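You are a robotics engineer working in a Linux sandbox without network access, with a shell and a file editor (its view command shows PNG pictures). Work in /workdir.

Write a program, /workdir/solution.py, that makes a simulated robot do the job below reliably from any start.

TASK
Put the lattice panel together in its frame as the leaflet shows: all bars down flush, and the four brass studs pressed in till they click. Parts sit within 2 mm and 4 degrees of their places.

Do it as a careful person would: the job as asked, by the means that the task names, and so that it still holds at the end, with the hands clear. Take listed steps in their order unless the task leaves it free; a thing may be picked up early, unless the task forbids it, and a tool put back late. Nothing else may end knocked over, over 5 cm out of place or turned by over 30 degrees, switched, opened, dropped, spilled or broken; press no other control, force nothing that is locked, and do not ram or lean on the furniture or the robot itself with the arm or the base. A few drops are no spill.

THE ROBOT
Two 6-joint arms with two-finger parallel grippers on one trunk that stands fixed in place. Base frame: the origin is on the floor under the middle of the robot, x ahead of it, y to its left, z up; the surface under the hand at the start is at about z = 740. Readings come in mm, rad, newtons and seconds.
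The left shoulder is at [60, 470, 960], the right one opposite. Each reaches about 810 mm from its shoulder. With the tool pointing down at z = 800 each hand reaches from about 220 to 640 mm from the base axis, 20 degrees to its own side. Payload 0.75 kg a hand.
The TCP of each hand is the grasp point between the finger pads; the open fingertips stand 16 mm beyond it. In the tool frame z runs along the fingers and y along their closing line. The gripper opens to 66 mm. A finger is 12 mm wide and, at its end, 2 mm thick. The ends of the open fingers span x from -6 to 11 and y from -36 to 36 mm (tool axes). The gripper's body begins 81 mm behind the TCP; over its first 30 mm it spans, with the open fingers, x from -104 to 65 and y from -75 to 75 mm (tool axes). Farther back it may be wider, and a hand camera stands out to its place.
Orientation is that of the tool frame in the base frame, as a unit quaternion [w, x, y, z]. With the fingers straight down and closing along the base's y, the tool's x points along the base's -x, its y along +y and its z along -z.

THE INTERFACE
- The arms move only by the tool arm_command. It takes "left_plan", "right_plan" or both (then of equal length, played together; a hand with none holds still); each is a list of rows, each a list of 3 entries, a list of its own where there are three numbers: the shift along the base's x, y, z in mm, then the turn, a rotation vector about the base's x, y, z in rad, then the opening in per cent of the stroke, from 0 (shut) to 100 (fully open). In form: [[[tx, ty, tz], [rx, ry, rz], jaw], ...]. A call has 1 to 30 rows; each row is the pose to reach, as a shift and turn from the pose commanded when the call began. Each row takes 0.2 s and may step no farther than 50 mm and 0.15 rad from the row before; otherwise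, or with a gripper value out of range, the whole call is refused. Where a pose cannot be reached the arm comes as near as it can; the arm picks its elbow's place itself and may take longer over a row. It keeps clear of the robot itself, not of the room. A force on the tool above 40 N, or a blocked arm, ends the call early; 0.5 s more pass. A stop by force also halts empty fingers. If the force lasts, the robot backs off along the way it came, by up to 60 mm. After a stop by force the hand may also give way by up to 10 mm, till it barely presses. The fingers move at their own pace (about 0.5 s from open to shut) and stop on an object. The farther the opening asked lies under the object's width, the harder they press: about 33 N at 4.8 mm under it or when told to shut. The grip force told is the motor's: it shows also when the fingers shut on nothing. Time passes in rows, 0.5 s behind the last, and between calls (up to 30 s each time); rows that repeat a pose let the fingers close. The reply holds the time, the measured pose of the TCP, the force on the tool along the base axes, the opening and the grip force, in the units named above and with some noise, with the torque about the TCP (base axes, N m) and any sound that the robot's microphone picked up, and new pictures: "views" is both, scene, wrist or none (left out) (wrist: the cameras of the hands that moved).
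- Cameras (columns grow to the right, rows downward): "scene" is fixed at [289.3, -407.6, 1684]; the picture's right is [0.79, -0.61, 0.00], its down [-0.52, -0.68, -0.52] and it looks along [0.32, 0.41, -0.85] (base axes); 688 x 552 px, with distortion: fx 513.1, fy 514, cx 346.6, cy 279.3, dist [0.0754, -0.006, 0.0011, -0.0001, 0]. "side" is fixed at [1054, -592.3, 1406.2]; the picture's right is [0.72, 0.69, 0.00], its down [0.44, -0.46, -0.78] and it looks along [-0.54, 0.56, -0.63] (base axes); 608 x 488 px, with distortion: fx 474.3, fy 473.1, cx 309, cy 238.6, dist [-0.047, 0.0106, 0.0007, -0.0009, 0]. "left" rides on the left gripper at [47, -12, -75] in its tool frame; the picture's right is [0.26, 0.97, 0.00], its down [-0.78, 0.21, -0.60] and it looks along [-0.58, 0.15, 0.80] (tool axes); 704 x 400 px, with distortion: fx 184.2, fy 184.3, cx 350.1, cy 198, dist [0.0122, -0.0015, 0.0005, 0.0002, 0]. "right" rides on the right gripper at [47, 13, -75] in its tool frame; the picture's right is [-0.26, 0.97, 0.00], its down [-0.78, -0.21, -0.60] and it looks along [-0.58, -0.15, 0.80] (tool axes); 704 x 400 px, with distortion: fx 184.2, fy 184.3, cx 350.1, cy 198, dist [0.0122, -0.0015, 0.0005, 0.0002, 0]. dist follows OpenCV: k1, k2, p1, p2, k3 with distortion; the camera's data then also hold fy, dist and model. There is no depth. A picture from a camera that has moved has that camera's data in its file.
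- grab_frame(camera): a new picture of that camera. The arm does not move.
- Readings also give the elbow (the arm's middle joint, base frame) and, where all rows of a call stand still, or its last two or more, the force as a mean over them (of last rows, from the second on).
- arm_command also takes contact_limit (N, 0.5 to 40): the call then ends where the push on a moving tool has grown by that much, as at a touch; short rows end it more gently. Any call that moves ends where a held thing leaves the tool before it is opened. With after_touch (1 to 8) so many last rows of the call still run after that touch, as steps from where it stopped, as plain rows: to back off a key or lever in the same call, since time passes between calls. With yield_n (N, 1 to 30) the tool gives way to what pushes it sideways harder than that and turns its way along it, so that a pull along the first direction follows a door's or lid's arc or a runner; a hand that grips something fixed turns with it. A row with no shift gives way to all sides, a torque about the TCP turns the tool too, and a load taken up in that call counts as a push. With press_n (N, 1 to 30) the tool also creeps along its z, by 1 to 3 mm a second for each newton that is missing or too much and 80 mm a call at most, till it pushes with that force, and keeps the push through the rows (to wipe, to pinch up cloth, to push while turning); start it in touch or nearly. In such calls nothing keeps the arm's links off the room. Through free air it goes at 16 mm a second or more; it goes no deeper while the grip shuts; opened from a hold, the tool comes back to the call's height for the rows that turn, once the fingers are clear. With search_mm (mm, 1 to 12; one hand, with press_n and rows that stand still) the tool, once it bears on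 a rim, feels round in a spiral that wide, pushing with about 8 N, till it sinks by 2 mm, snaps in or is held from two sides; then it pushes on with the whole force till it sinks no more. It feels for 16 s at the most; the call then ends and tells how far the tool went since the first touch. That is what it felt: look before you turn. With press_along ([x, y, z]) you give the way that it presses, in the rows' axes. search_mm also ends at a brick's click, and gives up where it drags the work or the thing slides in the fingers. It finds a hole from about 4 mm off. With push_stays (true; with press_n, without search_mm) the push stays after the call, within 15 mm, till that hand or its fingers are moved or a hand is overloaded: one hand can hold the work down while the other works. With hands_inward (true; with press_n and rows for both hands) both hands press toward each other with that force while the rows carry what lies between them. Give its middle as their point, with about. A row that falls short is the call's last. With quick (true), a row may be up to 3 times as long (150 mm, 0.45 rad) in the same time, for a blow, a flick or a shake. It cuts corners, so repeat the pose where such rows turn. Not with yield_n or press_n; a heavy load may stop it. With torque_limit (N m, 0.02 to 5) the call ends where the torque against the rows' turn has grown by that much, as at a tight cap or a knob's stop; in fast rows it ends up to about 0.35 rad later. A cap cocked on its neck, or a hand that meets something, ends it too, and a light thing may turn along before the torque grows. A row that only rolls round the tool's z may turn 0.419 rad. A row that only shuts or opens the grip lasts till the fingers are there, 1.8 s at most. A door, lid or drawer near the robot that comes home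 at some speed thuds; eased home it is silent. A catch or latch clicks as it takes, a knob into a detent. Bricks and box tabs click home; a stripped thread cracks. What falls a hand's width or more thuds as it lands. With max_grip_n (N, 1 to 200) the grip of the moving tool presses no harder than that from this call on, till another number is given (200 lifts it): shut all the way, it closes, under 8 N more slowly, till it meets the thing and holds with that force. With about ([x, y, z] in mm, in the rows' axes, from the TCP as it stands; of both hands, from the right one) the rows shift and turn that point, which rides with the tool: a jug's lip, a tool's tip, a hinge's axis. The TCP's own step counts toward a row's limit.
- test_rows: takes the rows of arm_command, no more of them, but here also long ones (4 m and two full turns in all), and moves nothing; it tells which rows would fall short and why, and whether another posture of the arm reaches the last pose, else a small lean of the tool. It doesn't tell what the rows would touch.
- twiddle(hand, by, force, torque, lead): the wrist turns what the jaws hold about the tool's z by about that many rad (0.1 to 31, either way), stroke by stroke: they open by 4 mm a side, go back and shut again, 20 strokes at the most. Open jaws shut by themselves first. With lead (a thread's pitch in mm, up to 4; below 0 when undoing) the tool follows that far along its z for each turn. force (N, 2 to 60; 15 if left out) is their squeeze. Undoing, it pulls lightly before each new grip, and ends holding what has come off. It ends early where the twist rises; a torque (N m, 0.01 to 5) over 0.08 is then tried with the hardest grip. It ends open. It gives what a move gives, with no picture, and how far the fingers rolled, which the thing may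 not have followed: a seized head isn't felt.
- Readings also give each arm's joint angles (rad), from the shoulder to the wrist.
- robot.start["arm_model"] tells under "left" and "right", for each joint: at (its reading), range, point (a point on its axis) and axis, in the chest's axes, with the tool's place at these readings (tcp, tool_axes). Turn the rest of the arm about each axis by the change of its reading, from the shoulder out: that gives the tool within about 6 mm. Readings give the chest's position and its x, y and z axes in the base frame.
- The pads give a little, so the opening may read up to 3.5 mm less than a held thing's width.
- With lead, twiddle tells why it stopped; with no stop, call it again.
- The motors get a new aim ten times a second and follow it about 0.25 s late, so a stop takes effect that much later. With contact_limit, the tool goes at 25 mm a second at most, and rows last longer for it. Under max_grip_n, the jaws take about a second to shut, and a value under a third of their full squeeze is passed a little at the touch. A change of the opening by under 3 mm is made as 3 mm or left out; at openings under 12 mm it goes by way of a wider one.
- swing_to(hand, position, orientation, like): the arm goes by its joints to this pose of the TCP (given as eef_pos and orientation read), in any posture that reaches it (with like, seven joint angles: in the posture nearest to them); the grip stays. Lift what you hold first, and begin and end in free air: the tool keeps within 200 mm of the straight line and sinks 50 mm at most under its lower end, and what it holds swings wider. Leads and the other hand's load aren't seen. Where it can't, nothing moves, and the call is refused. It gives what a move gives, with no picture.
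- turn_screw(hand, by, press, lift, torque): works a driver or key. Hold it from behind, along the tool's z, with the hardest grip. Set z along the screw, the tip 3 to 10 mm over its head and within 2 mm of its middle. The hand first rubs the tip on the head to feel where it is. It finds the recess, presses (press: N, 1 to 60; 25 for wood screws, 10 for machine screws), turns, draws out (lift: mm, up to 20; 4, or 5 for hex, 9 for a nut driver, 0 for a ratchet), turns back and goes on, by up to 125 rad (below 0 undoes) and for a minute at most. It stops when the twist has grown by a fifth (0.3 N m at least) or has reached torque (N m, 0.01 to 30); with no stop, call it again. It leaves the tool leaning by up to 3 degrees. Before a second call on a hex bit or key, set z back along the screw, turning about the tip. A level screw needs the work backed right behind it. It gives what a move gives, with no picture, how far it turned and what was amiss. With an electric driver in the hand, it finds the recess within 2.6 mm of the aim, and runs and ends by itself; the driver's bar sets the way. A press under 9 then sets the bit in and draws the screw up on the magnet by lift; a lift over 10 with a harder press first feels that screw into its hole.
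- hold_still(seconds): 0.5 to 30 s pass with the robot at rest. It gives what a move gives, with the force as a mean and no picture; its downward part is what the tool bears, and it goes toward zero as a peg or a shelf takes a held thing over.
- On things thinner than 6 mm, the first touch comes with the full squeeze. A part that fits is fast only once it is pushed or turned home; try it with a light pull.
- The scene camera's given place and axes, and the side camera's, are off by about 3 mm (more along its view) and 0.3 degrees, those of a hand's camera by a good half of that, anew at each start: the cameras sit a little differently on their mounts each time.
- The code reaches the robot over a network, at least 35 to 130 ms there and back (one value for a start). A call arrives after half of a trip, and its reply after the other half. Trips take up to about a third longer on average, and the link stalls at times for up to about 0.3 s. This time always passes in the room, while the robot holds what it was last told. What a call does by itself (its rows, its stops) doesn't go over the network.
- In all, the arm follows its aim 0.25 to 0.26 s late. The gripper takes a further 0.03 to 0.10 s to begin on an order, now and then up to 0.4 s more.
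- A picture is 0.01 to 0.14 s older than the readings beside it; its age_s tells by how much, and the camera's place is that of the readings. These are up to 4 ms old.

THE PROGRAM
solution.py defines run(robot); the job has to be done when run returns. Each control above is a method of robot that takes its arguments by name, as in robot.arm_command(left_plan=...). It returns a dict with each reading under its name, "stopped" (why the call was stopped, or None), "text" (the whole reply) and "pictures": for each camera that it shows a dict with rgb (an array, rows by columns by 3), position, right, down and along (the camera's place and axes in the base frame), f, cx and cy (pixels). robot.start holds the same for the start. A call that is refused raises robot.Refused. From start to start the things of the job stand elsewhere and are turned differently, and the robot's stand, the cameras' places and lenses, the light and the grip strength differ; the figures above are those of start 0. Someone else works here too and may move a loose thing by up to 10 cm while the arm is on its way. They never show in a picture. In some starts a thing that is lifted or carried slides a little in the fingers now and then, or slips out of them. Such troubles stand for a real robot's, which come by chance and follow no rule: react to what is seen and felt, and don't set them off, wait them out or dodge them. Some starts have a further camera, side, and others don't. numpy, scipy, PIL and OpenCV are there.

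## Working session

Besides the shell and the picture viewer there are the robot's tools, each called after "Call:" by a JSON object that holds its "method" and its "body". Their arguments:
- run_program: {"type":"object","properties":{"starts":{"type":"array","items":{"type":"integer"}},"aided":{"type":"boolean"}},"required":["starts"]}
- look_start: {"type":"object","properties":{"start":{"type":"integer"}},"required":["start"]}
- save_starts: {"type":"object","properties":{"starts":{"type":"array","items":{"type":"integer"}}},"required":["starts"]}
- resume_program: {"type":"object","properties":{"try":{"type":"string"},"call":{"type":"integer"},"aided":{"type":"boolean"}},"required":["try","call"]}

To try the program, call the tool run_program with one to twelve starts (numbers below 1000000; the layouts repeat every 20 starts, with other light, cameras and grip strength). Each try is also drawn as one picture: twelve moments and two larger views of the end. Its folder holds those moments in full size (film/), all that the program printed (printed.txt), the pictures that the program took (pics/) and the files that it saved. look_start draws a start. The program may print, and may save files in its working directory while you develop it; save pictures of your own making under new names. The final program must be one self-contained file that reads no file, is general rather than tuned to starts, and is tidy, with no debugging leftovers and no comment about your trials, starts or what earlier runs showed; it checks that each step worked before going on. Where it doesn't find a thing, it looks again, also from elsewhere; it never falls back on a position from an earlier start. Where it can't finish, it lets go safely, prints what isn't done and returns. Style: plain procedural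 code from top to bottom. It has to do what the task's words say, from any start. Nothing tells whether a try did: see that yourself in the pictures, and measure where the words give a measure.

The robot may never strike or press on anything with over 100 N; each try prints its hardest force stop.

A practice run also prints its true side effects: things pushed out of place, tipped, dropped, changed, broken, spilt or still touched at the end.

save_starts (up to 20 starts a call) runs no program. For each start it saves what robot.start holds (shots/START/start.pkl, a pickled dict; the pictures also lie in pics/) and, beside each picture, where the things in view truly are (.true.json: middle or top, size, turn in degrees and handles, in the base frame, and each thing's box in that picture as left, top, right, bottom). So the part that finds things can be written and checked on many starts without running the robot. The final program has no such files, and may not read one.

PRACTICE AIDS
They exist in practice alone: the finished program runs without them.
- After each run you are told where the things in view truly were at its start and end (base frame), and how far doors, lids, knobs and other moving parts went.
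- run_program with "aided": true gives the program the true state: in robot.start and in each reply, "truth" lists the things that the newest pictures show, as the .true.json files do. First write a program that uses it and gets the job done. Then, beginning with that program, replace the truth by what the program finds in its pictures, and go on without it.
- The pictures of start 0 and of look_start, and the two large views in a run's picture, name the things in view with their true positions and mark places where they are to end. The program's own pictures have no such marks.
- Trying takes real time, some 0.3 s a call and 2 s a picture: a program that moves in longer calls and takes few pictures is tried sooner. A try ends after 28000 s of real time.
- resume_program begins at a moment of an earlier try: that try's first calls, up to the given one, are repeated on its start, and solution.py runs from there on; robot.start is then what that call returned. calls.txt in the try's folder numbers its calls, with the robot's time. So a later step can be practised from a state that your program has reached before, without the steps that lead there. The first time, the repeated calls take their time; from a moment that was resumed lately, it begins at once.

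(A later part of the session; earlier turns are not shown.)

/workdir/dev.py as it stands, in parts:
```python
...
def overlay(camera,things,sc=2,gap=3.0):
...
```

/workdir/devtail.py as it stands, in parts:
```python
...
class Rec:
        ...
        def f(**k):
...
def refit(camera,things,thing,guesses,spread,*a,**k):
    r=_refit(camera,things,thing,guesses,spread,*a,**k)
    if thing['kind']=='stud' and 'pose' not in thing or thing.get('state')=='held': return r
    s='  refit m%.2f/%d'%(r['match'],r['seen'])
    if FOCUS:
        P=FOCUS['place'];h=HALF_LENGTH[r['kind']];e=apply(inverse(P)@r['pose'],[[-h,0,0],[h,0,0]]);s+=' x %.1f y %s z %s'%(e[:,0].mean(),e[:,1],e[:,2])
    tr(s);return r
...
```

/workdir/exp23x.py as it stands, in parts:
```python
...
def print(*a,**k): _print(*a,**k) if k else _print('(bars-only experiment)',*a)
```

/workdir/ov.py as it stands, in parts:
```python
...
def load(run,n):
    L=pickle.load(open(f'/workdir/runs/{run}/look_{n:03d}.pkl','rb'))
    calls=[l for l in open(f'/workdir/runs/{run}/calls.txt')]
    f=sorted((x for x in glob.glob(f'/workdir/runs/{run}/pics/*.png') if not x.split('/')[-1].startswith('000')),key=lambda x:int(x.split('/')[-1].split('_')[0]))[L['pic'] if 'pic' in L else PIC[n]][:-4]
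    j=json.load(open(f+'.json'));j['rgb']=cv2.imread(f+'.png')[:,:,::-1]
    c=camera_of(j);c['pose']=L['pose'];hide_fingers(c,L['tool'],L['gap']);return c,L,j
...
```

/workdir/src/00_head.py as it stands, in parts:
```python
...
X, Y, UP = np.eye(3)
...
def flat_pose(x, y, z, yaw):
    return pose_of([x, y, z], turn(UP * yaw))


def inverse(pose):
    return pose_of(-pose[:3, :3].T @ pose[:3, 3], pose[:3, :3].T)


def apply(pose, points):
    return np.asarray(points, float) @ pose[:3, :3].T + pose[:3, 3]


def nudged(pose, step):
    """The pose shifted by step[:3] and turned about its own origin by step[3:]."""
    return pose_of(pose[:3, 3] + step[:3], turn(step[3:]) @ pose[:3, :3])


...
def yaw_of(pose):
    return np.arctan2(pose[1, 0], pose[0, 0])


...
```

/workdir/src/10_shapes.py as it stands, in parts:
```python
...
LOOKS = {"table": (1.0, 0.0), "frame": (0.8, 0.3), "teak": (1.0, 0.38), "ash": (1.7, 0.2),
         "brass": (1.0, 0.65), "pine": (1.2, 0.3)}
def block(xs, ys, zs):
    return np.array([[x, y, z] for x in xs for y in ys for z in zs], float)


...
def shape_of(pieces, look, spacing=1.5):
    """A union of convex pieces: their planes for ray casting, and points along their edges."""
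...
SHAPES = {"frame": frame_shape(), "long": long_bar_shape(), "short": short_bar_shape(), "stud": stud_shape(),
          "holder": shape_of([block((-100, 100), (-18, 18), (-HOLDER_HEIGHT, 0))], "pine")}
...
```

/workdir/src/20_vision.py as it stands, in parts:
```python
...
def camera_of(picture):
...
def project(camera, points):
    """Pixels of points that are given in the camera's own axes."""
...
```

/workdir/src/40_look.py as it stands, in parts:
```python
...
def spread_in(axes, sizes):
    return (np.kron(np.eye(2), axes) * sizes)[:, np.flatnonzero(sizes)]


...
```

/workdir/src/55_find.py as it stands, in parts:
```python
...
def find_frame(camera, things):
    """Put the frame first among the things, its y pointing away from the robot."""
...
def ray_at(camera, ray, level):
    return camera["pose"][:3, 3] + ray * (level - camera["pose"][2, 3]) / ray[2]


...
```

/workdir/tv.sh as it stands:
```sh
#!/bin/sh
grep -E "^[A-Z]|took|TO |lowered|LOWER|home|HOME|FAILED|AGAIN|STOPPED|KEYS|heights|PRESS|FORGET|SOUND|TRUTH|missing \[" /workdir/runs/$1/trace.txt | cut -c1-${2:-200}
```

View /workdir/pics/a1.png

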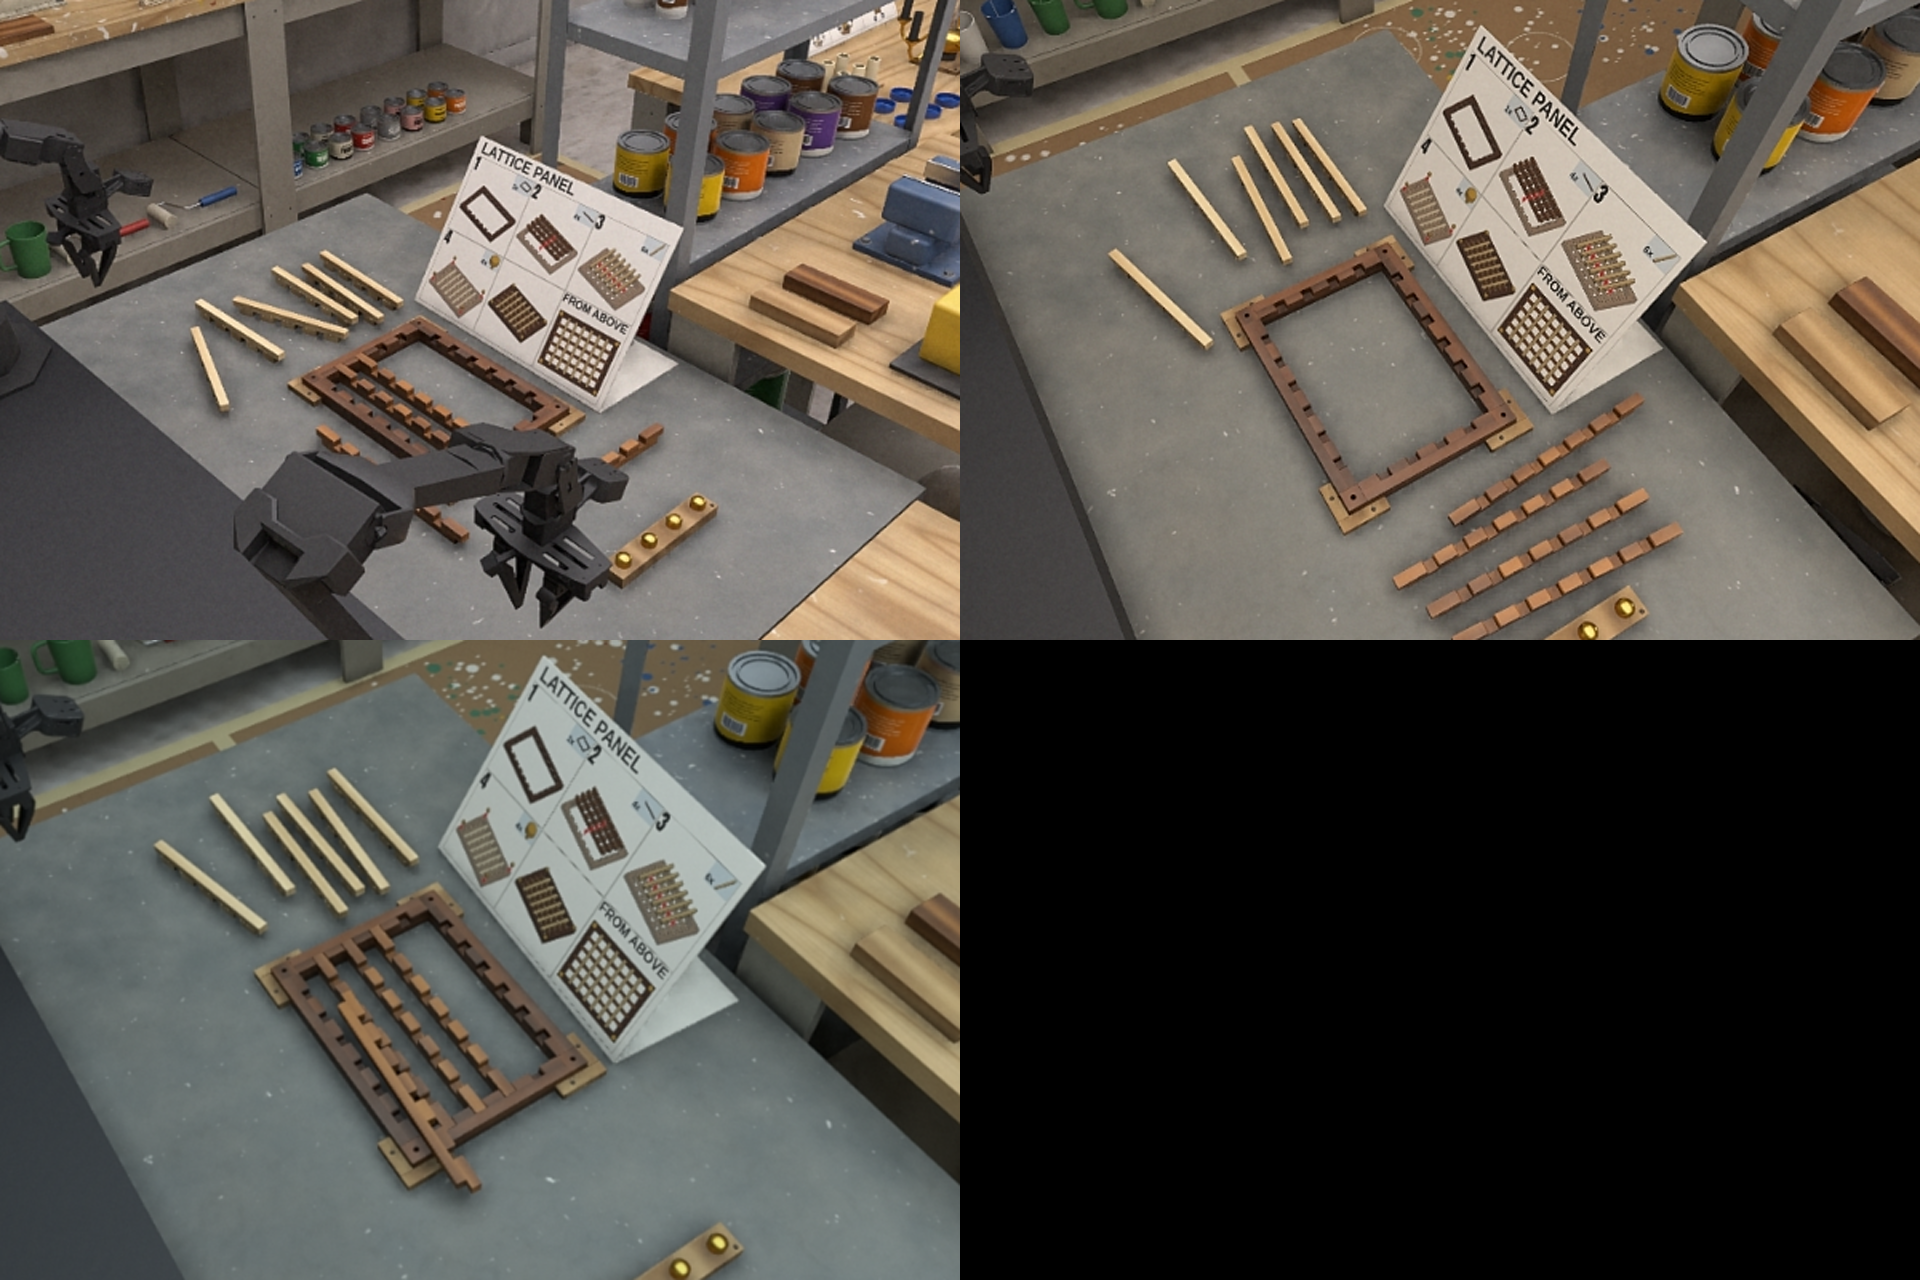

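```bash
cd /workdir; grep -v refit runs/027_start120/trace.txt | cut -c1-230 | sed -n '1,22p;62,110p'
```

```text
SURVEY call 2 - 5 missing [0, 0, 0] gone  new fr(583,38,-90) ho(595,-382,-0) st(517,-382,-0) st(569,-382,-0) st(621,-382,-0) st(673,-383,-0) sh(577,360,85) sh(706,384,90) sh(670,394,88) sh(625,410,87) sh(505,401,94) sh(381,284,105
LOOK ROUND 5
  look 7 l m0.78/1405 shift 14.5 11 F [-1.8  1.1 -0.9]
  look 9 l m0.83/978 shift 3.6 12 F [-3.9  2.2 -0.1]
  look 11 l m0.81/1020 shift 0.6 3 F [ 1.5 -0.7 -0.8]
  look 14 r m0.84/1702 shift 10.6 12 F [ 4.9  4.7 -0.2]
  look 16 r m0.86/907 shift 1.7 2 F [-1.2 -1.  -0.3]
  look 18 r m0.89/1454 shift 1.3 2 F [-2.4 -2.2 -0.7]
  missing [0, 0, 0]
  survey 18 - 20 missing [0, 0, 0] gone  new 
TAKE call 20 t 50 long [ 710.9 -192.1  752. ] right k=-2 L=25 w=14 head 3 lean 25 roll 0 strain 0.5
  look 22 r m0.89/1657 shift 0.5 2 | m0.75/305 x 0.2 y [ 0.1 -0.4] z [0. 0.] F [-4.5 -2.6  0.7]
  settle 0 True [-0.4 -0.4 -2.6 -0.4 -0.4 -2.6]
  settle 5 True [ 0.6 -0.7 -0.9  0.6 -0.7 -0.9]
  took True 13.0 
  TO [520.   38.4] roll 0 head 90 lean 25 roll 0 True strain 0.1
  look 35 r m0.80/628 shift 1.2 1 held | m0.00/0 x -1.8 y [0.4 0.8] z [38.  37.2] F [-5.6 -4.4  0.1]
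  grip turn 0.164 (all 0.162) slide [-2.9 -0.3  0.9] x -0.6 y [-2.2 -2.3] z [49.5 -1.1]
  settle 1 True [-0.6 -0.6 -2.1 -0.6  0.3 -1.6]
  moved True x -4.4 y [-0.5  1. ] z [26.2  3.1]
  moved True x -0.4 y [2.2 0.2] z [26.2  5.4]
  moved True x -0.4 y [ 0.  -3.4] z [2.6 4.7]
  moved True x -0.6 y [2.5 1. ] z [0.8 0.1]
  lowered True call 96
SURVEY call 96 - 98 missing [0, 3, 0] gone  new 
TAKE call 98 t 193 long [403.3 -60.8 752. ] left k=-1 L=35 w=28 head -0 lean 35 roll 0 strain 0.2
  look 100 l m0.84/1510 shift 0.4 4 | m0.92/531 x -0.8 y [2.3 1. ] z [0. 0.] F [ 1.6 -3.6 -2. ]
  settle 1 True [-0.1  0.8 -0.6 -0.1  0.8 -0.6]
  settle 2 True [ 1.2 -0.5  1.2  1.2 -0.5  1.2]
  took True 26.2 
  TO [604.   37.8] roll 0 head -0 lean 35 roll 0 True strain 0.3
  look 111 l m0.68/690 shift 1.3 3 held | m0.00/0 x 0.5 y [ 0.  -0.5] z [35.5 35.7] F [ 1.6 -1.1 -0.1]
  grip turn -0.018 (all -0.019) slide [ 0.2 -0.6 -0.1] x 3.0 y [ 0.8 -0.1] z [35.6 36.1]
  settle 1 True [-0.2 -0.4 -1.1 -0.2  0.3 -0.5]
  moved True x -2.2 y [0.8 3. ] z [28.8  9.4]
  moved True x 2.0 y [-0.6  0.3] z [25.6  6.7]
  moved True x 2.7 y [3.4 1.1] z [14.1 12.1]
  moved True x 2.9 y [4.2 2.3] z [13.7 12.4]
  look 118 l m0.68/736 shift 1.8 3 held | m0.00/0 x 2.5 y [3.9 2.4] z [13.9 12.6] F [-10.5  10.3   5.6]
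  grip turn -0.026 (all -0.045) slide [-0.4 -0.5 -0.3] x 1.1 y [5.6 0.5] z [15.3 12.1]
  DIP AGAIN -0.024
  settle 1 True [-0.3 -1.  -0.4 -0.3 -0.9  0.2]
  moved True x -4.3 y [-1.3 -0.5] z [27.1  2.7]
  moved True x 0.5 y [0.4 0.5] z [24.4  3.9]
  moved True x 0.6 y [2.7 0.5] z [12.5 11.3]
  moved True x 0.6 y [ 4. -0.] z [11.6  9.4]
  look 126 l m0.71/772 shift 0.1 1 held | m0.00/0 x 1.4 y [ 3.6 -0.2] z [11.6  9.2] F [-7.1  6.6  6.8]
  grip turn -0.000 (all -0.045) slide [-0.  0. -0.] x -0.0 y [2.8 2. ] z [10.7 11. ]
  DIP AGAIN 0.028
  settle 3 True [-0.5 -0.3 -0.6 -0.5  0.   0.4]
  moved True x -3.8 y [-1.4 -0.9] z [26.1  3.4]
  moved True x -0.5 y [-1.6 -0. ] z [23.9  4.5]
  moved True x -0.2 y [1.1 0.7] z [11.1 11.4]
  moved True x -0.3 y [5.6 1.9] z [11.5 10.6]
  look 136 l m0.69/725 shift 0.4 0 held | m0.00/0 x 0.4 y [5.2 1.6] z [11.5 10.6] F [ 0.5 -0.1  5.7]
  grip turn -0.040 (all -0.085) slide [-0.7 -0.2 -0.5] x -0.1 y [ 7. -0.] z [14.8  7.1]
  LOWER FAILED call 137 26.4
SET ASIDE
  TO [403.3 -60.8] roll 0 head -0 lean 35 roll 0 False strain 0.2
  look 141 l m0.75/608 shift 0.8 1 held | m0.00/0 x -1.2 y [-2.  -0.9] z [35.8 33.3] F [-1.9  4.9 -1.6]
  grip turn 0.010 (all -0.075) slide [-0.3 -0.3 -0.1] x -2.2 y [-2.1 -0.7] z [35.9 32.5]
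  settle 0 True [-2.2  1.1 -0.2 -2.2 -0.2  0.5]
  moved True x -0.5 y [0.3 0.5] z [0.5 0.7]
  lowered True call 146
SURVEY call 146 - 148 missing [0, 3, 0] gone  new 
TAKE call 148 t 299 long [403.3 -60.8 752. ] left k=-2 L=25 w=28 head -0 lean 25 roll 0 strain 0.2
  look 150 l m0.84/1344 shift 0.3 1 | m0.95/470 x -0.5 y [-0.4  0.2] z [0. 0.] F [-0.3  0.6 -0.1]
  settle 1 True [-1.2 -0.2  0.3 -1.2 -0.2  0.3]
  settle 0 True [-0.   0.7 -0.2 -0.   0.7 -0.2]
  took True 26.2 
  TO [604.   37.8] roll 0 head -0 lean 25 roll 0 True strain 0.2
```

```bash
cd /workdir; python3 ov.py 027_start120 pics/a1.png 1.35 2 - 100 111 118r 118 126 136
```

```text
(no output)
```

View /workdir/pics/a1.png

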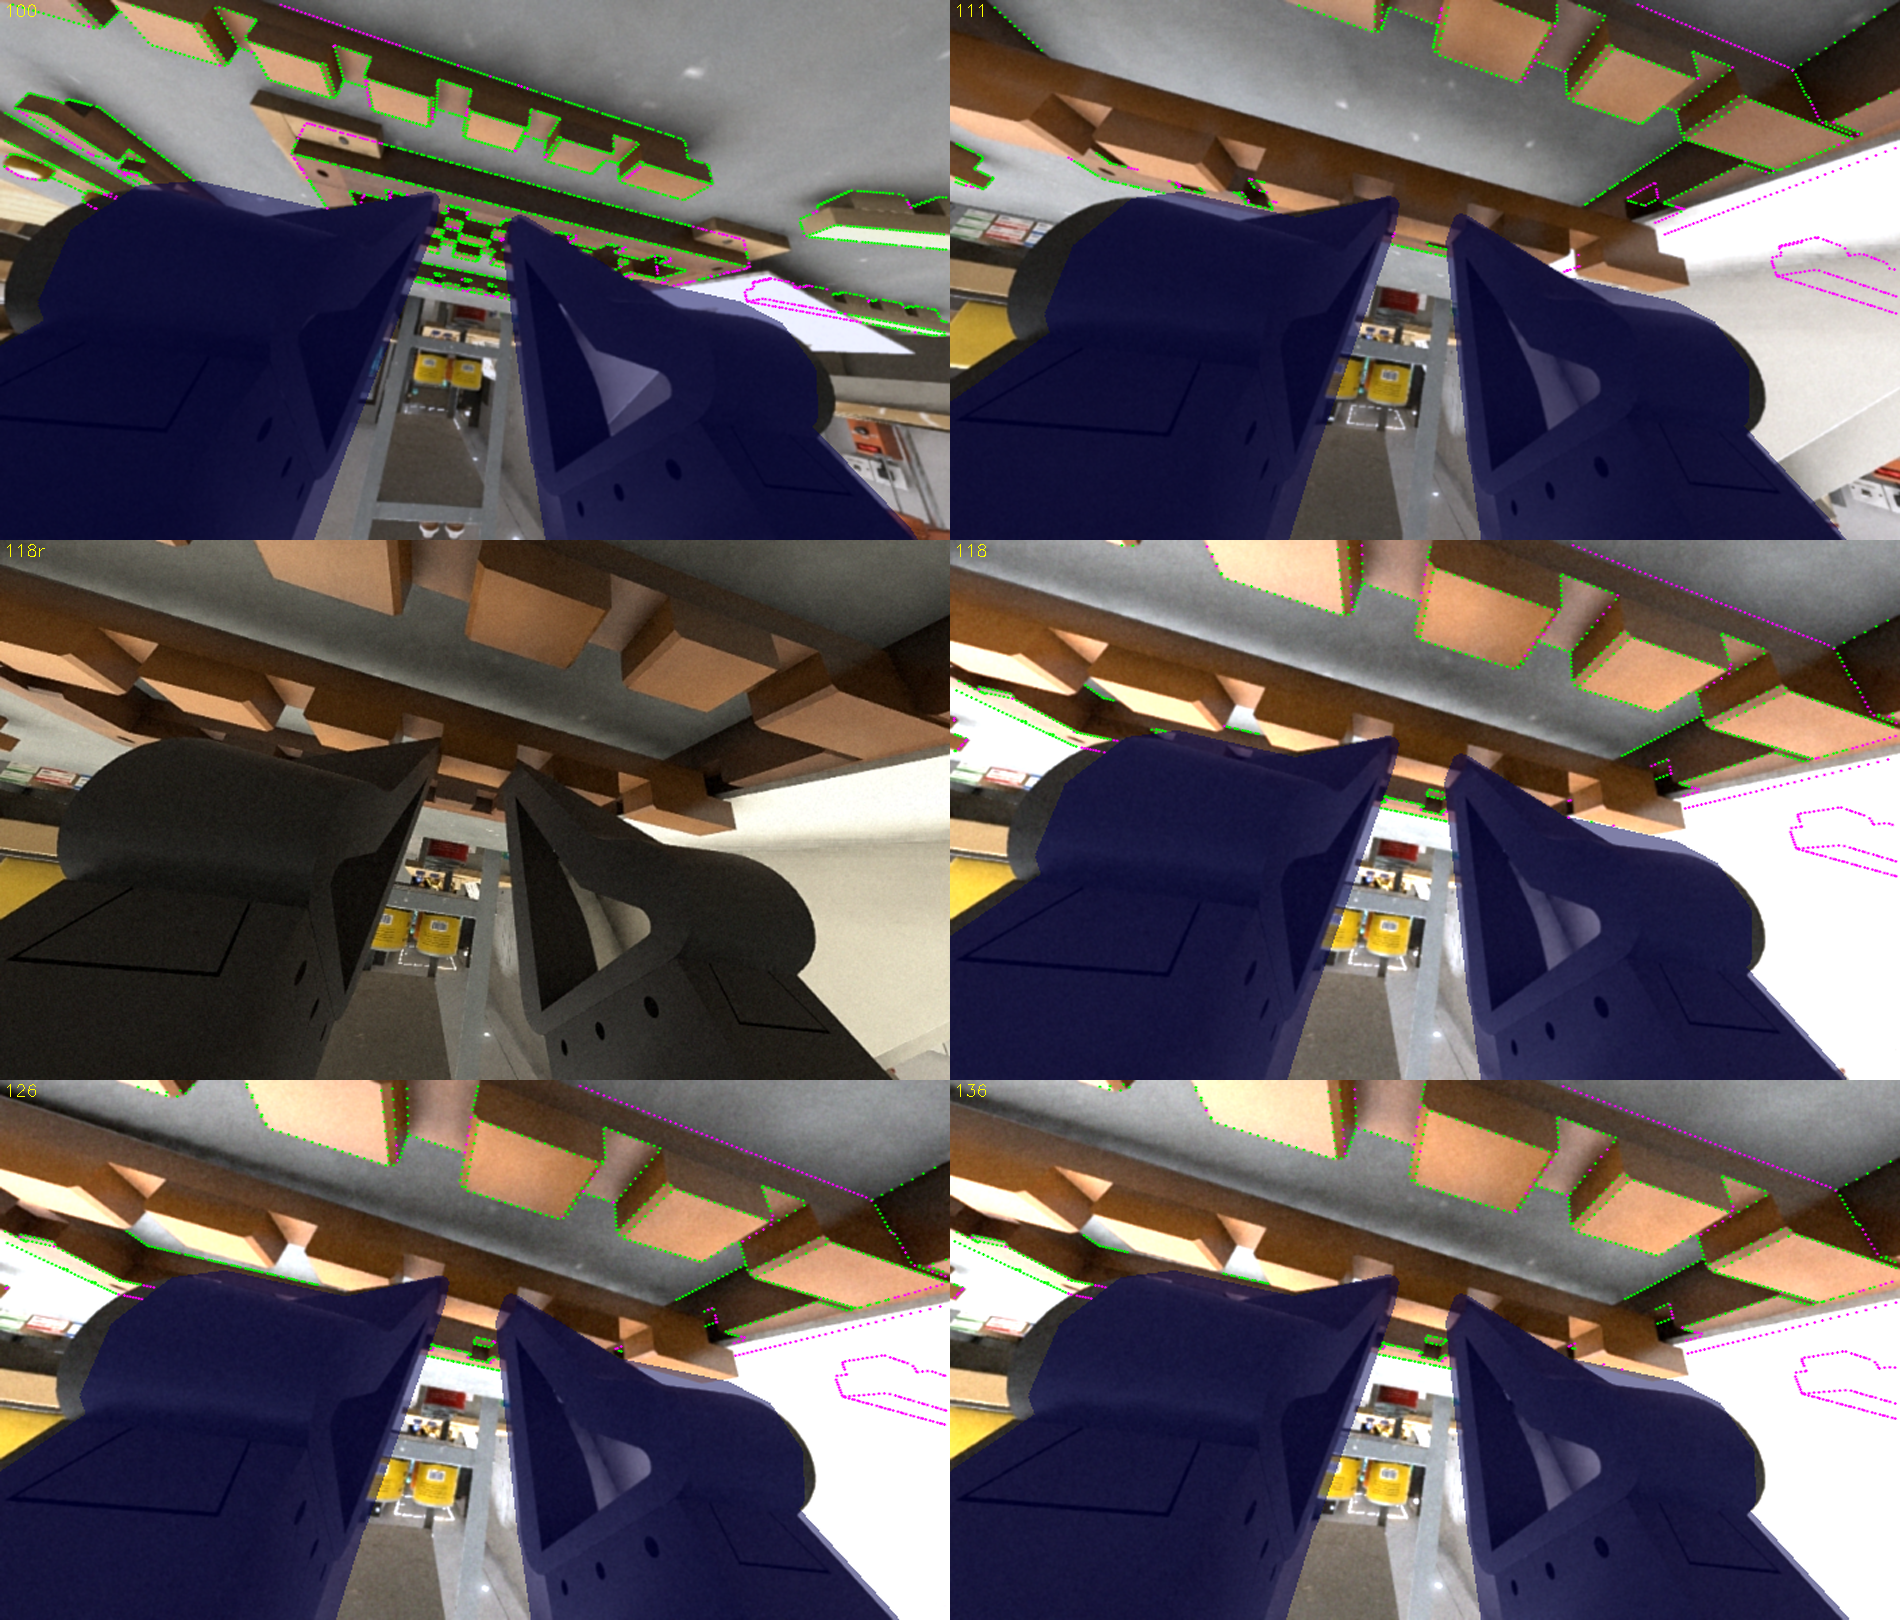

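```bash
cd /workdir; ls runs/027_start120/pics/*scene.png | head -5; python3 - <<'EOF'
import cv2,numpy as np,glob
F=sorted(glob.glob('runs/027_start120/pics/*scene.png'))
ims=[cv2.imread(x) for x in F[2:4]]
ims=[cv2.resize(i[40:500,80:680],None,fx=1.5,fy=1.5,interpolation=cv2.INTER_CUBIC) for i in ims]
cv2.imwrite('pics/a1.png',np.hstack(ims))
EOF
sed -n 20,36p runs/027_start120/calls.txt | cut -c1-160
```

```text
runs/027_start120/pics/000_scene.png
runs/027_start120/pics/006_scene.png
runs/027_start120/pics/025_scene.png
runs/027_start120/pics/062_scene.png
runs/027_start120/pics/098_scene.png
20 49.9 s grab_frame
21 54.5 s arm_command
22 54.5 s grab_frame
23 56.2 s arm_command
24 57.6 s arm_command
25 58.8 s arm_command
26 59.9 s arm_command
27 61.2 s arm_command
28 62.3 s arm_command
29 63.5 s arm_command
30 64.7 s arm_command
31 66.0 s arm_command
32 67.4 s arm_command
33 71.8 s arm_command
34 73.1 s arm_command
35 73.1 s grab_frame
36 76.1 s arm_command
```

View /workdir/pics/a1.png

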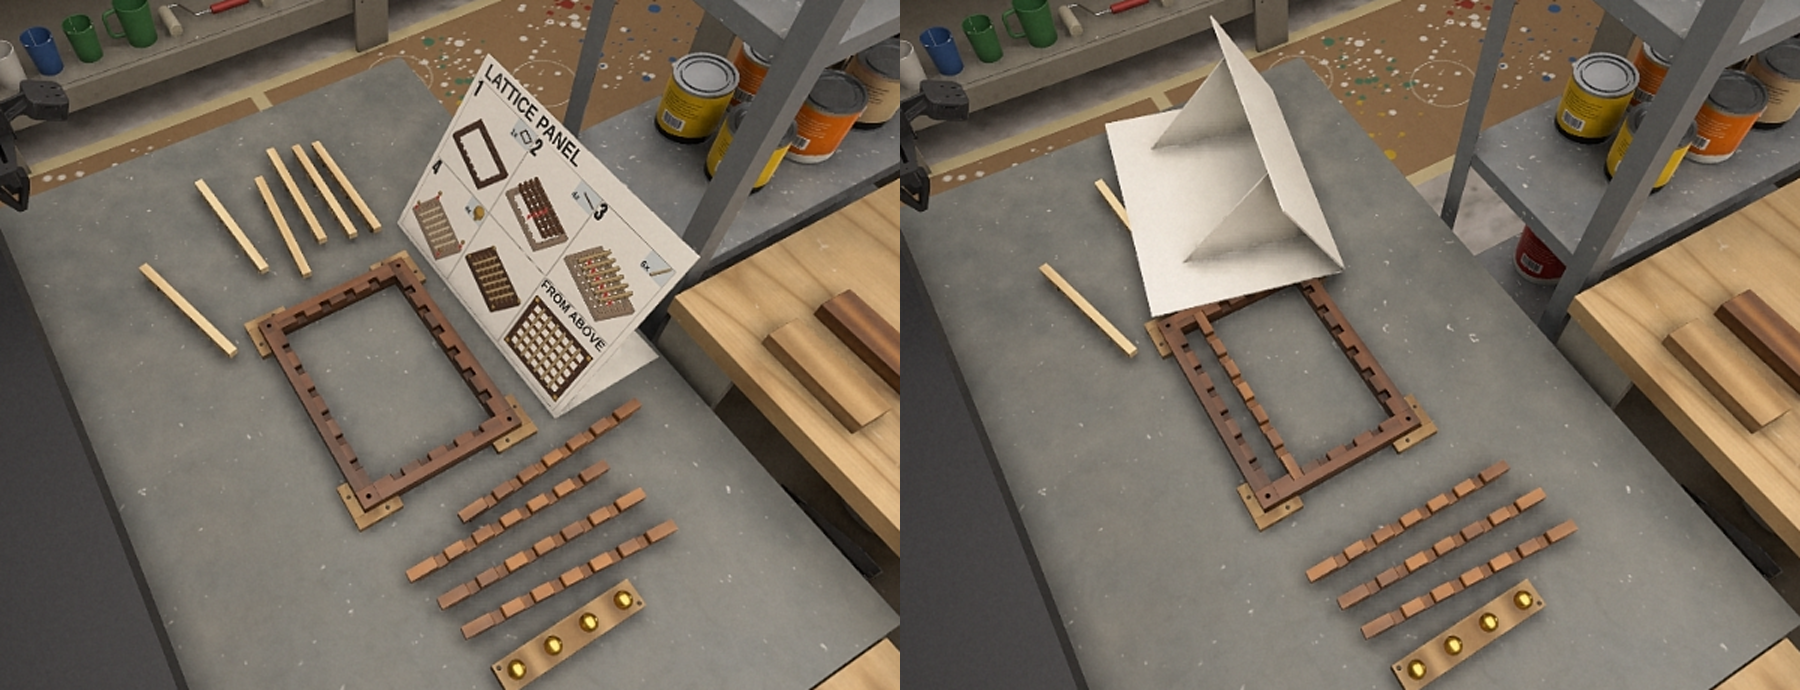

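```bash
cd /workdir; cat > t19.py <<'EOF'
exec(open('/workdir/dev.py').read())
def cam(f):
    j=json.load(open(f+'.json'));j['rgb']=cv2.imread(f+'.png')[:,:,::-1];return camera_of(j),j
def ray(c,p):
    lens=np.vstack([np.c_[np.diag(c['focal']),c['centre']],UP]);r=cv2.undistortPoints(np.array([[p]],float),lens,np.array(c['dist']))[0,0];return c['pose'][:3,:3]@np.r_[r,1]
c,j=cam('runs/027_start120/pics/025_scene');th=[];find_frame(c,th);F=inverse(th[0]['pose'])
for n,p in (('br',(450.7,315.3)),('bl',(346,190.7)),('back r',(518.7,278))):
    q=ray_at(c,ray(c,p),741);print(n,q,apply(F,q))
for n,p,b in (('tl',(406,76.7),(346,190.7)),('tr',(546,210),(450.7,315.3))):
    y=ray_at(c,ray(c,b),741)[1];r=ray(c,p);q=c['pose'][:3,3]+r*(y-c['pose'][1,3])/r[1];print(n,q,apply(F,q))
for d in sorted(glob.glob('shots/*/pics'))+sorted(glob.glob('runs/02[67]*/pics')):
    S=sorted(glob.glob(d+'/*scene.png'),key=lambda x:int(x.split('/')[-1].split('_')[0]));j=json.load(open(S[0][:-4]+'.json'));s=''
    if 'runs' in d:
        a,b=[cv2.GaussianBlur(cv2.imread(f,0).astype(np.float32),(0,0),.8) for f in (S[2],S[-1])];c,_=cam(S[2][:-4])
        P=project(c,apply(inverse(c['pose']),np.array([[750,-110,790],[750,190,790],[800,190,960],[800,-110,960.]]))).astype(np.int32);m=np.zeros(a.shape,np.uint8);cv2.fillConvexPoly(m,P,1)
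        s='leaflet corr %.3f'%np.corrcoef(a[m>0],b[m>0])[0,1]
    print(d.split('/')[1],np.round(j['position']),np.round(j['along'],2),'f %.0f'%j['f'],'side' if glob.glob(d+'/*side.png') else '    ',s)
EOF
python3 t19.py
```

```text
br [ 764.04 -135.63  741.  ] [172.26 182.35 -11.  ]
bl [746.99 273.77 741.  ] [-237.01  162.3   -11.  ]
back r [ 947.91 -137.24  741.  ] [172.52 366.23 -11.  ]
tl [ 891.84  273.77 1009.59] [-238.08  307.14  257.59]
tr [ 909.01 -135.63 1003.38] [171.2  327.32 251.38]
0 [ 289. -408. 1684.] [ 0.32  0.41 -0.85] f 513 side 
1 [ -269. -1061.  1927.] [ 0.48  0.63 -0.62] f 732 side 
10 [ 175. -820. 1717.] [ 0.29  0.65 -0.7 ] f 669 side 
11 [ 153. -122. 2164.] [ 0.29  0.1  -0.95] f 732 side 
12 [ 273. -423. 1711.] [ 0.31  0.43 -0.85] f 513 side 
13 [ 300. -730. 1405.] [ 0.27  0.74 -0.61] f 552 side 
14 [ -12. -609. 1765.] [ 0.43  0.53 -0.73] f 712 side 
15 [  84. -593. 1929.] [ 0.35  0.47 -0.81] f 713 side 
16 [ 267. -516. 1673.] [ 0.26  0.53 -0.81] f 502 side 
17 [ 232. -653. 1450.] [ 0.37  0.66 -0.65] f 537 side 
18 [ 332. -528. 1633.] [ 0.23  0.54 -0.81] f 490 side 
19 [  31. -601. 1791.] [ 0.41  0.51 -0.76] f 706 side 
2 [ 193. -194. 1985.] [ 0.3   0.21 -0.93] f 712 side 
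3 [ 100. -558. 1976.] [ 0.37  0.42 -0.83] f 732 side 
4 [ 146. -596. 1971.] [ 0.29  0.47 -0.83] f 697 side 
5 [ 122. -328. 1692.] [ 0.43  0.38 -0.82] f 570 side 
6 [ 103. -770. 1808.] [ 0.32  0.6  -0.73] f 732 side 
7 [ 106. -650. 1917.] [ 0.34  0.51 -0.79] f 713 side 
8 [ -20. -660. 1718.] [ 0.44  0.55 -0.71] f 713 side 
9 [ 268. -476. 1671.] [ 0.29  0.49 -0.82] f 501 side 
026_start104 [  181. -1009.  1563.] [ 0.34  0.75 -0.56] f 732 side leaflet corr 0.999
026_start105 [  96.    1. 2167.] [ 0.32  0.04 -0.95] f 732 side leaflet corr 0.999
026_start106 [ 190. -684. 1385.] [ 0.4  0.7 -0.6] f 581 side leaflet corr 1.000
026_start107 [ 227. -409. 1683.] [ 0.32  0.44 -0.84] f 515 side leaflet corr 0.186
026_start108 [ 175. -469. 1647.] [ 0.39  0.46 -0.8 ] f 544 side leaflet corr 1.000
026_start109 [   28. -1136.  2028.] [ 0.31  0.67 -0.68] f 732 side leaflet corr 0.999
026_start110 [ 190. -445. 1693.] [ 0.34  0.43 -0.84] f 483 side leaflet corr 1.000
026_start111 [ 324. -728. 1435.] [ 0.23  0.74 -0.64] f 550 side leaflet corr 0.999
026_start112 [ 134. -765. 1898.] [ 0.3   0.57 -0.76] f 723 side leaflet corr 1.000
026_start113 [ 282. -512. 1645.] [ 0.3   0.5  -0.81] f 506 side leaflet corr 1.000
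026_start114 [ 656.  166. 1998.] [-0.14 -0.07 -0.99] f 620 side leaflet corr 0.999
026_start115 [ 741. -755. 1825.] [-0.19  0.57 -0.8 ] f 657 side leaflet corr 1.000
027_start116 [  86.  367. 1855.] [ 0.39 -0.28 -0.88] f 668 side leaflet corr 1.000
027_start117 [  -6. -694. 1816.] [ 0.42  0.55 -0.72] f 732 side leaflet corr 1.000
027_start118 [ 338. -617. 1553.] [ 0.29  0.6  -0.74] f 507 side leaflet corr 0.999
027_start119 [-401. -990. 1836.] [ 0.56  0.6  -0.58] f 732 side leaflet corr 1.000
027_start120 [ 331. -432. 1698.] [ 0.26  0.44 -0.86] f 499 side leaflet corr -0.133
027_start121 [ 312. -525. 1644.] [ 0.27  0.52 -0.81] f 507 side leaflet corr 0.999
027_start122 [ 138. -630. 1835.] [ 0.33  0.52 -0.79] f 678 side leaflet corr 0.136
027_start123 [ 138. -621. 1841.] [ 0.33  0.51 -0.79] f 678 side leaflet corr 1.000
027_start124 [ 308. -611. 1550.] [ 0.25  0.62 -0.74] f 506 side leaflet corr 1.000
027_start125 [ 245.   -0. 1838.] [ 0.33  0.06 -0.94] f 594 side leaflet corr 0.999
027_start126 [ -19. -732. 1669.] [ 0.45  0.5  -0.74] f 530 side leaflet corr 0.999
027_start127 [ -106. -1103.  1972.] [ 0.39  0.65 -0.65] f 732 side leaflet corr 1.000
```

```bash
cd /workdir; python3 - <<'EOF'
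import cv2,numpy as np,glob
ims=[]
for r in ('026_start107','027_start122'):
    F=sorted(glob.glob(f'runs/{r}/pics/*scene.png'),key=lambda x:int(x.split('/')[-1].split('_')[0]))
    ims.append(np.hstack([cv2.resize(cv2.imread(f),(560,450)) for f in (F[2],F[4],F[-1])]))
    A=[cv2.GaussianBlur(cv2.imread(f,0).astype(np.float32),(0,0),1) for f in F]
    print(r,[(f.split('/')[-1][:3],int((np.abs(a-b)>50).sum()/100)) for f,a,b in zip(F[1:],A,A[1:])])
cv2.imwrite('pics/a1.png',np.vstack(ims))
EOF
./tv.sh 026_start107 150 | head -24; ./tv.sh 027_start122 150 | head -24
```

```text
026_start107 [('006', 159), ('025', 5), ('060', 174), ('096', 11), ('124', 10), ('128', 2), ('150', 9), ('180', 13), ('213', 15), ('241', 11), ('273', 13), ('304', 13), ('325', 12), ('352', 15), ('375', 12), ('415', 16), ('435', 1), ('477', 1), ('500', 1), ('535', 0), ('559', 6), ('603', 6), ('650', 1), ('671', 3)]
027_start122 [('006', 84), ('025', 2), ('045', 0), ('050', 4), ('082', 11), ('112', 11), ('131', 11), ('159', 11), ('178', 129), ('208', 10), ('238', 11), ('271', 10), ('301', 9), ('331', 10), ('350', 10), ('380', 13), ('384', 0), ('403', 10), ('443', 14), ('464', 0), ('506', 1), ('527', 1), ('560', 0), ('604', 0)]
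SURVEY call 2 - 5 missing [0, 0, 0] gone  new fr(571,38,-90) ho(588,-382,0) st(510,-382,0) st(562,-382,0) st(614,-382,0) st(666,-382,0) sh(367,312,89)
LOOK ROUND 5
  missing [0, 0, 0]
  survey 18 - 20 missing [0, 0, 0] gone  new 
TAKE call 20 t 48 long [ 637.6 -184.4  752. ] right k=-2 L=20 w=14 head 0 lean 20 roll 0 strain 0.1
  took True 13.2 
  TO [508.1  37.5] roll 0 head 90 lean 20 roll 0 True strain 0.2
  lowered True call 43
  heights [ 0.8 -0.1]
  home
  survey 45 - 47 missing [0, 0, 0] gone  new 
TAKE call 47 t 96 long [ 604.2 -240.4  752. ] right k=-2 L=40 w=14 head 2 lean 40 roll 0 strain 2.2
  took True 13.2 
  TO [550.1  37.7] roll 0 head 90 lean 40 roll 0 True strain 0.4
  lowered True call 73
  heights [0.2 0.1]
  home
  survey 75 - 77 missing [0, 0, 0] gone  new 
TAKE call 77 t 148 long [ 624.9 -280.8  752. ] right k=-2 L=40 w=28 head -87 lean 40 roll 0 strain 0.6
  took True 26.3 
  TO [592.1  37.9] roll 0 head 0 lean 40 roll 0 True strain 3.9
  lowered True call 97
  heights [0.4 0.1]
  home
SURVEY call 2 - 5 missing [0, 0, 0] gone  new fr(570,39,-90) ho(583,-382,-0) st(505,-382,-0) st(557,-382,-0) st(609,-382,-0) st(661,-382,-0) sh(563,36
LOOK ROUND 5
  missing [0, 0, 0]
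  survey 18 - 20 missing [0, 0, 0] gone  new 
TAKE call 20 t 50 long [ 601.7 -189.9  752. ] right k=2 L=25 w=14 head -1 lean 25 roll 0 strain 0.4
   STOPPED call 30 stopped in row 4 (right hand): the held thing left the tool; the commanded pose is now the measured one
  MOVE FAILED
  took False 0.0 
SET ASIDE
  FORGET lo(603,-187,179)
SURVEY call 34 - 36 missing [0, 0, 0] gone  new lo(597,-187,-1)
TAKE call 36 t 74 long [ 596.8 -187.   752. ] right k=-2 L=25 w=14 head -1 lean 25 roll 0 strain 0.5
  FORGET lo(597,-187,-1)
  took False 25.0 
SURVEY call 38 - 40 missing [0, 0, 0] gone  new lo(687,-208,-1)
TAKE call 40 t 85 long [ 608.5 -275.8  752. ] right k=-2 L=20 w=14 head 0 lean 20 roll 0 strain 0.8
  took True 13.1 
  TO [506.8  39. ] roll 0 head 90 lean 20 roll 0 True strain 1.8
  lowered True call 62
  heights [0.5 0.1]
  home
  survey 64 - 66 missing [0, 0, 0] gone  new 
TAKE call 66 t 135 long [ 546.6 -238.5  752. ] right k=-2 L=40 w=14 head -0 lean 40 roll 0 strain 1.6
  took True 13.1 
```

View /workdir/pics/a1.png

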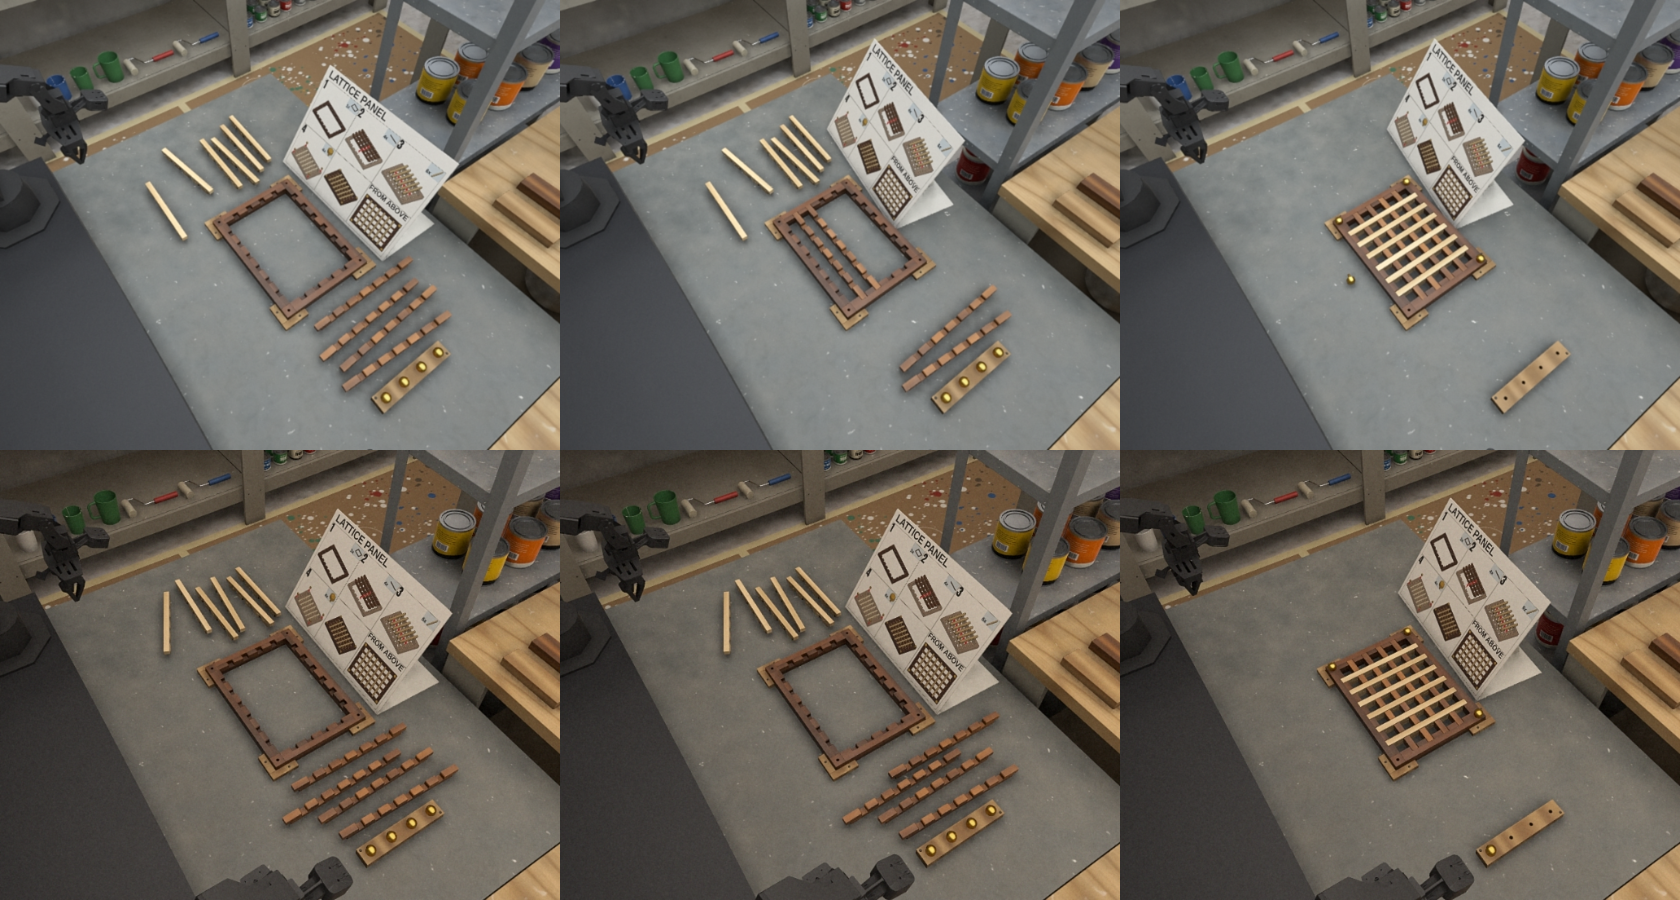

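```bash
cd /workdir; cat > t20.py <<'EOF'
exec(open('/workdir/dev.py').read())
def cam(f):
    j=json.load(open(f+'.json'));j['rgb']=cv2.imread(f+'.png')[:,:,::-1];return camera_of(j),j
LOOKS['paper']=(2.2,0.0)
def board(w,h,d): return np.vstack([block((-w/2,w/2),(0,1.5),(0,)),block((-w/2,w/2),(d,d+1.5),(h,))])
SHAPES['leaflet']=shape_of([board(410,262,145)],'paper',3)
ims=[]
for d in ['shots/%d/pics'%i for i in range(20)]+sorted(glob.glob('runs/02[67]*/pics')):
    c,j=cam(d+'/000_scene');th=[];find_frame(c,th)
    if not th: print(d,'no frame');continue
    F=th[0]['pose'];g=F@flat_pose(-32,172,-12,0.04)
    G=[nudged(g,np.r_[x,y,0,0,0,a]) for x in (-12,0,12) for y in (-24,0,24) for a in (-.08,0,.08)]
    r=refit(c,th,{'kind':'leaflet','state':'loose'},G,spread_in(np.eye(3),(10,10,0,0,0,.05)),(10,7,5,3,2,2));P=inverse(F)@r['pose']
    print(d.split('/')[1],P[:2,3].round(),'yaw %.1f m%.2f/%d'%(np.degrees(yaw_of(P)),r['match'],r['seen']))
    if len(ims)<6: ims.append(overlay(c,[r],1,3)[:480,:640])
cv2.imwrite('pics/a1.png',np.vstack([np.hstack(ims[:3]),np.hstack(ims[3:])]))
EOF
python3 t20.py
```

```text
0 [-27. 181.] yaw 1.6 m0.73/249
1 [ -0. 186.] yaw -0.2 m0.72/196
2 [-36. 176.] yaw -1.7 m0.76/283
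3 [-43. 178.] yaw -3.7 m0.54/247
4 [  3. 184.] yaw -0.1 m0.70/245
5 [-46. 178.] yaw -2.3 m0.45/266
6 [-27. 168.] yaw 0.5 m0.55/249
7 [-25. 170.] yaw 0.1 m0.53/245
8 [-18. 195.] yaw 0.5 m0.70/259
9 [-40. 185.] yaw 1.4 m0.68/234
10 [-12. 192.] yaw -0.1 m0.71/235
11 [-10. 183.] yaw 0.4 m0.77/226
12 [-42. 176.] yaw 0.4 m0.70/235
13 [-43. 183.] yaw 2.8 m0.73/247
14 [-11. 183.] yaw -4.1 m0.72/258
15 [-59. 184.] yaw 1.7 m0.46/245
16 [-46. 183.] yaw 1.9 m0.73/234
17 [-38. 191.] yaw -2.4 m0.62/243
18 [ -9. 186.] yaw 0.6 m0.69/236
19 [-20. 179.] yaw -1.0 m0.57/266
026_start104 [ -3. 187.] yaw -0.3 m0.69/236
026_start105 [-56. 179.] yaw -2.1 m0.55/226
026_start106 [-31. 173.] yaw 0.2 m0.67/257
026_start107 [-25. 172.] yaw 0.2 m0.62/248
026_start108 [-15. 185.] yaw 0.6 m0.60/255
026_start109 [-43. 181.] yaw 0.8 m0.67/185
026_start110 [-10. 193.] yaw 0.1 m0.73/231
026_start111 [ -1. 184.] yaw -0.2 m0.62/252
026_start112 [-44. 178.] yaw 0.5 m0.78/236
026_start113 [-38. 176.] yaw 2.7 m0.59/234
026_start114 [ -3. 173.] yaw -2.5 m0.36/241
026_start115 [-81. 182.] yaw 1.6 m0.59/231
027_start116 [-53. 179.] yaw 2.6 m0.62/288
027_start117 [-11. 188.] yaw -2.0 m0.61/251
027_start118 [-11. 191.] yaw 1.0 m0.76/234
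027_start119 [-20. 177.] yaw -1.6 m0.74/196
027_start120 [-28. 176.] yaw 1.6 m0.70/237
027_start121 [  3. 185.] yaw -0.2 m0.74/236
027_start122 [-40. 173.] yaw -1.8 m0.63/248
027_start123 [-30. 181.] yaw -3.8 m0.69/245
027_start124 [  2. 184.] yaw -0.3 m0.71/249
027_start125 [-57. 179.] yaw -2.0 m0.49/245
027_start126 [-26. 165.] yaw 0.9 m0.73/197
027_start127 [-27. 171.] yaw -0.9 m0.67/191
```

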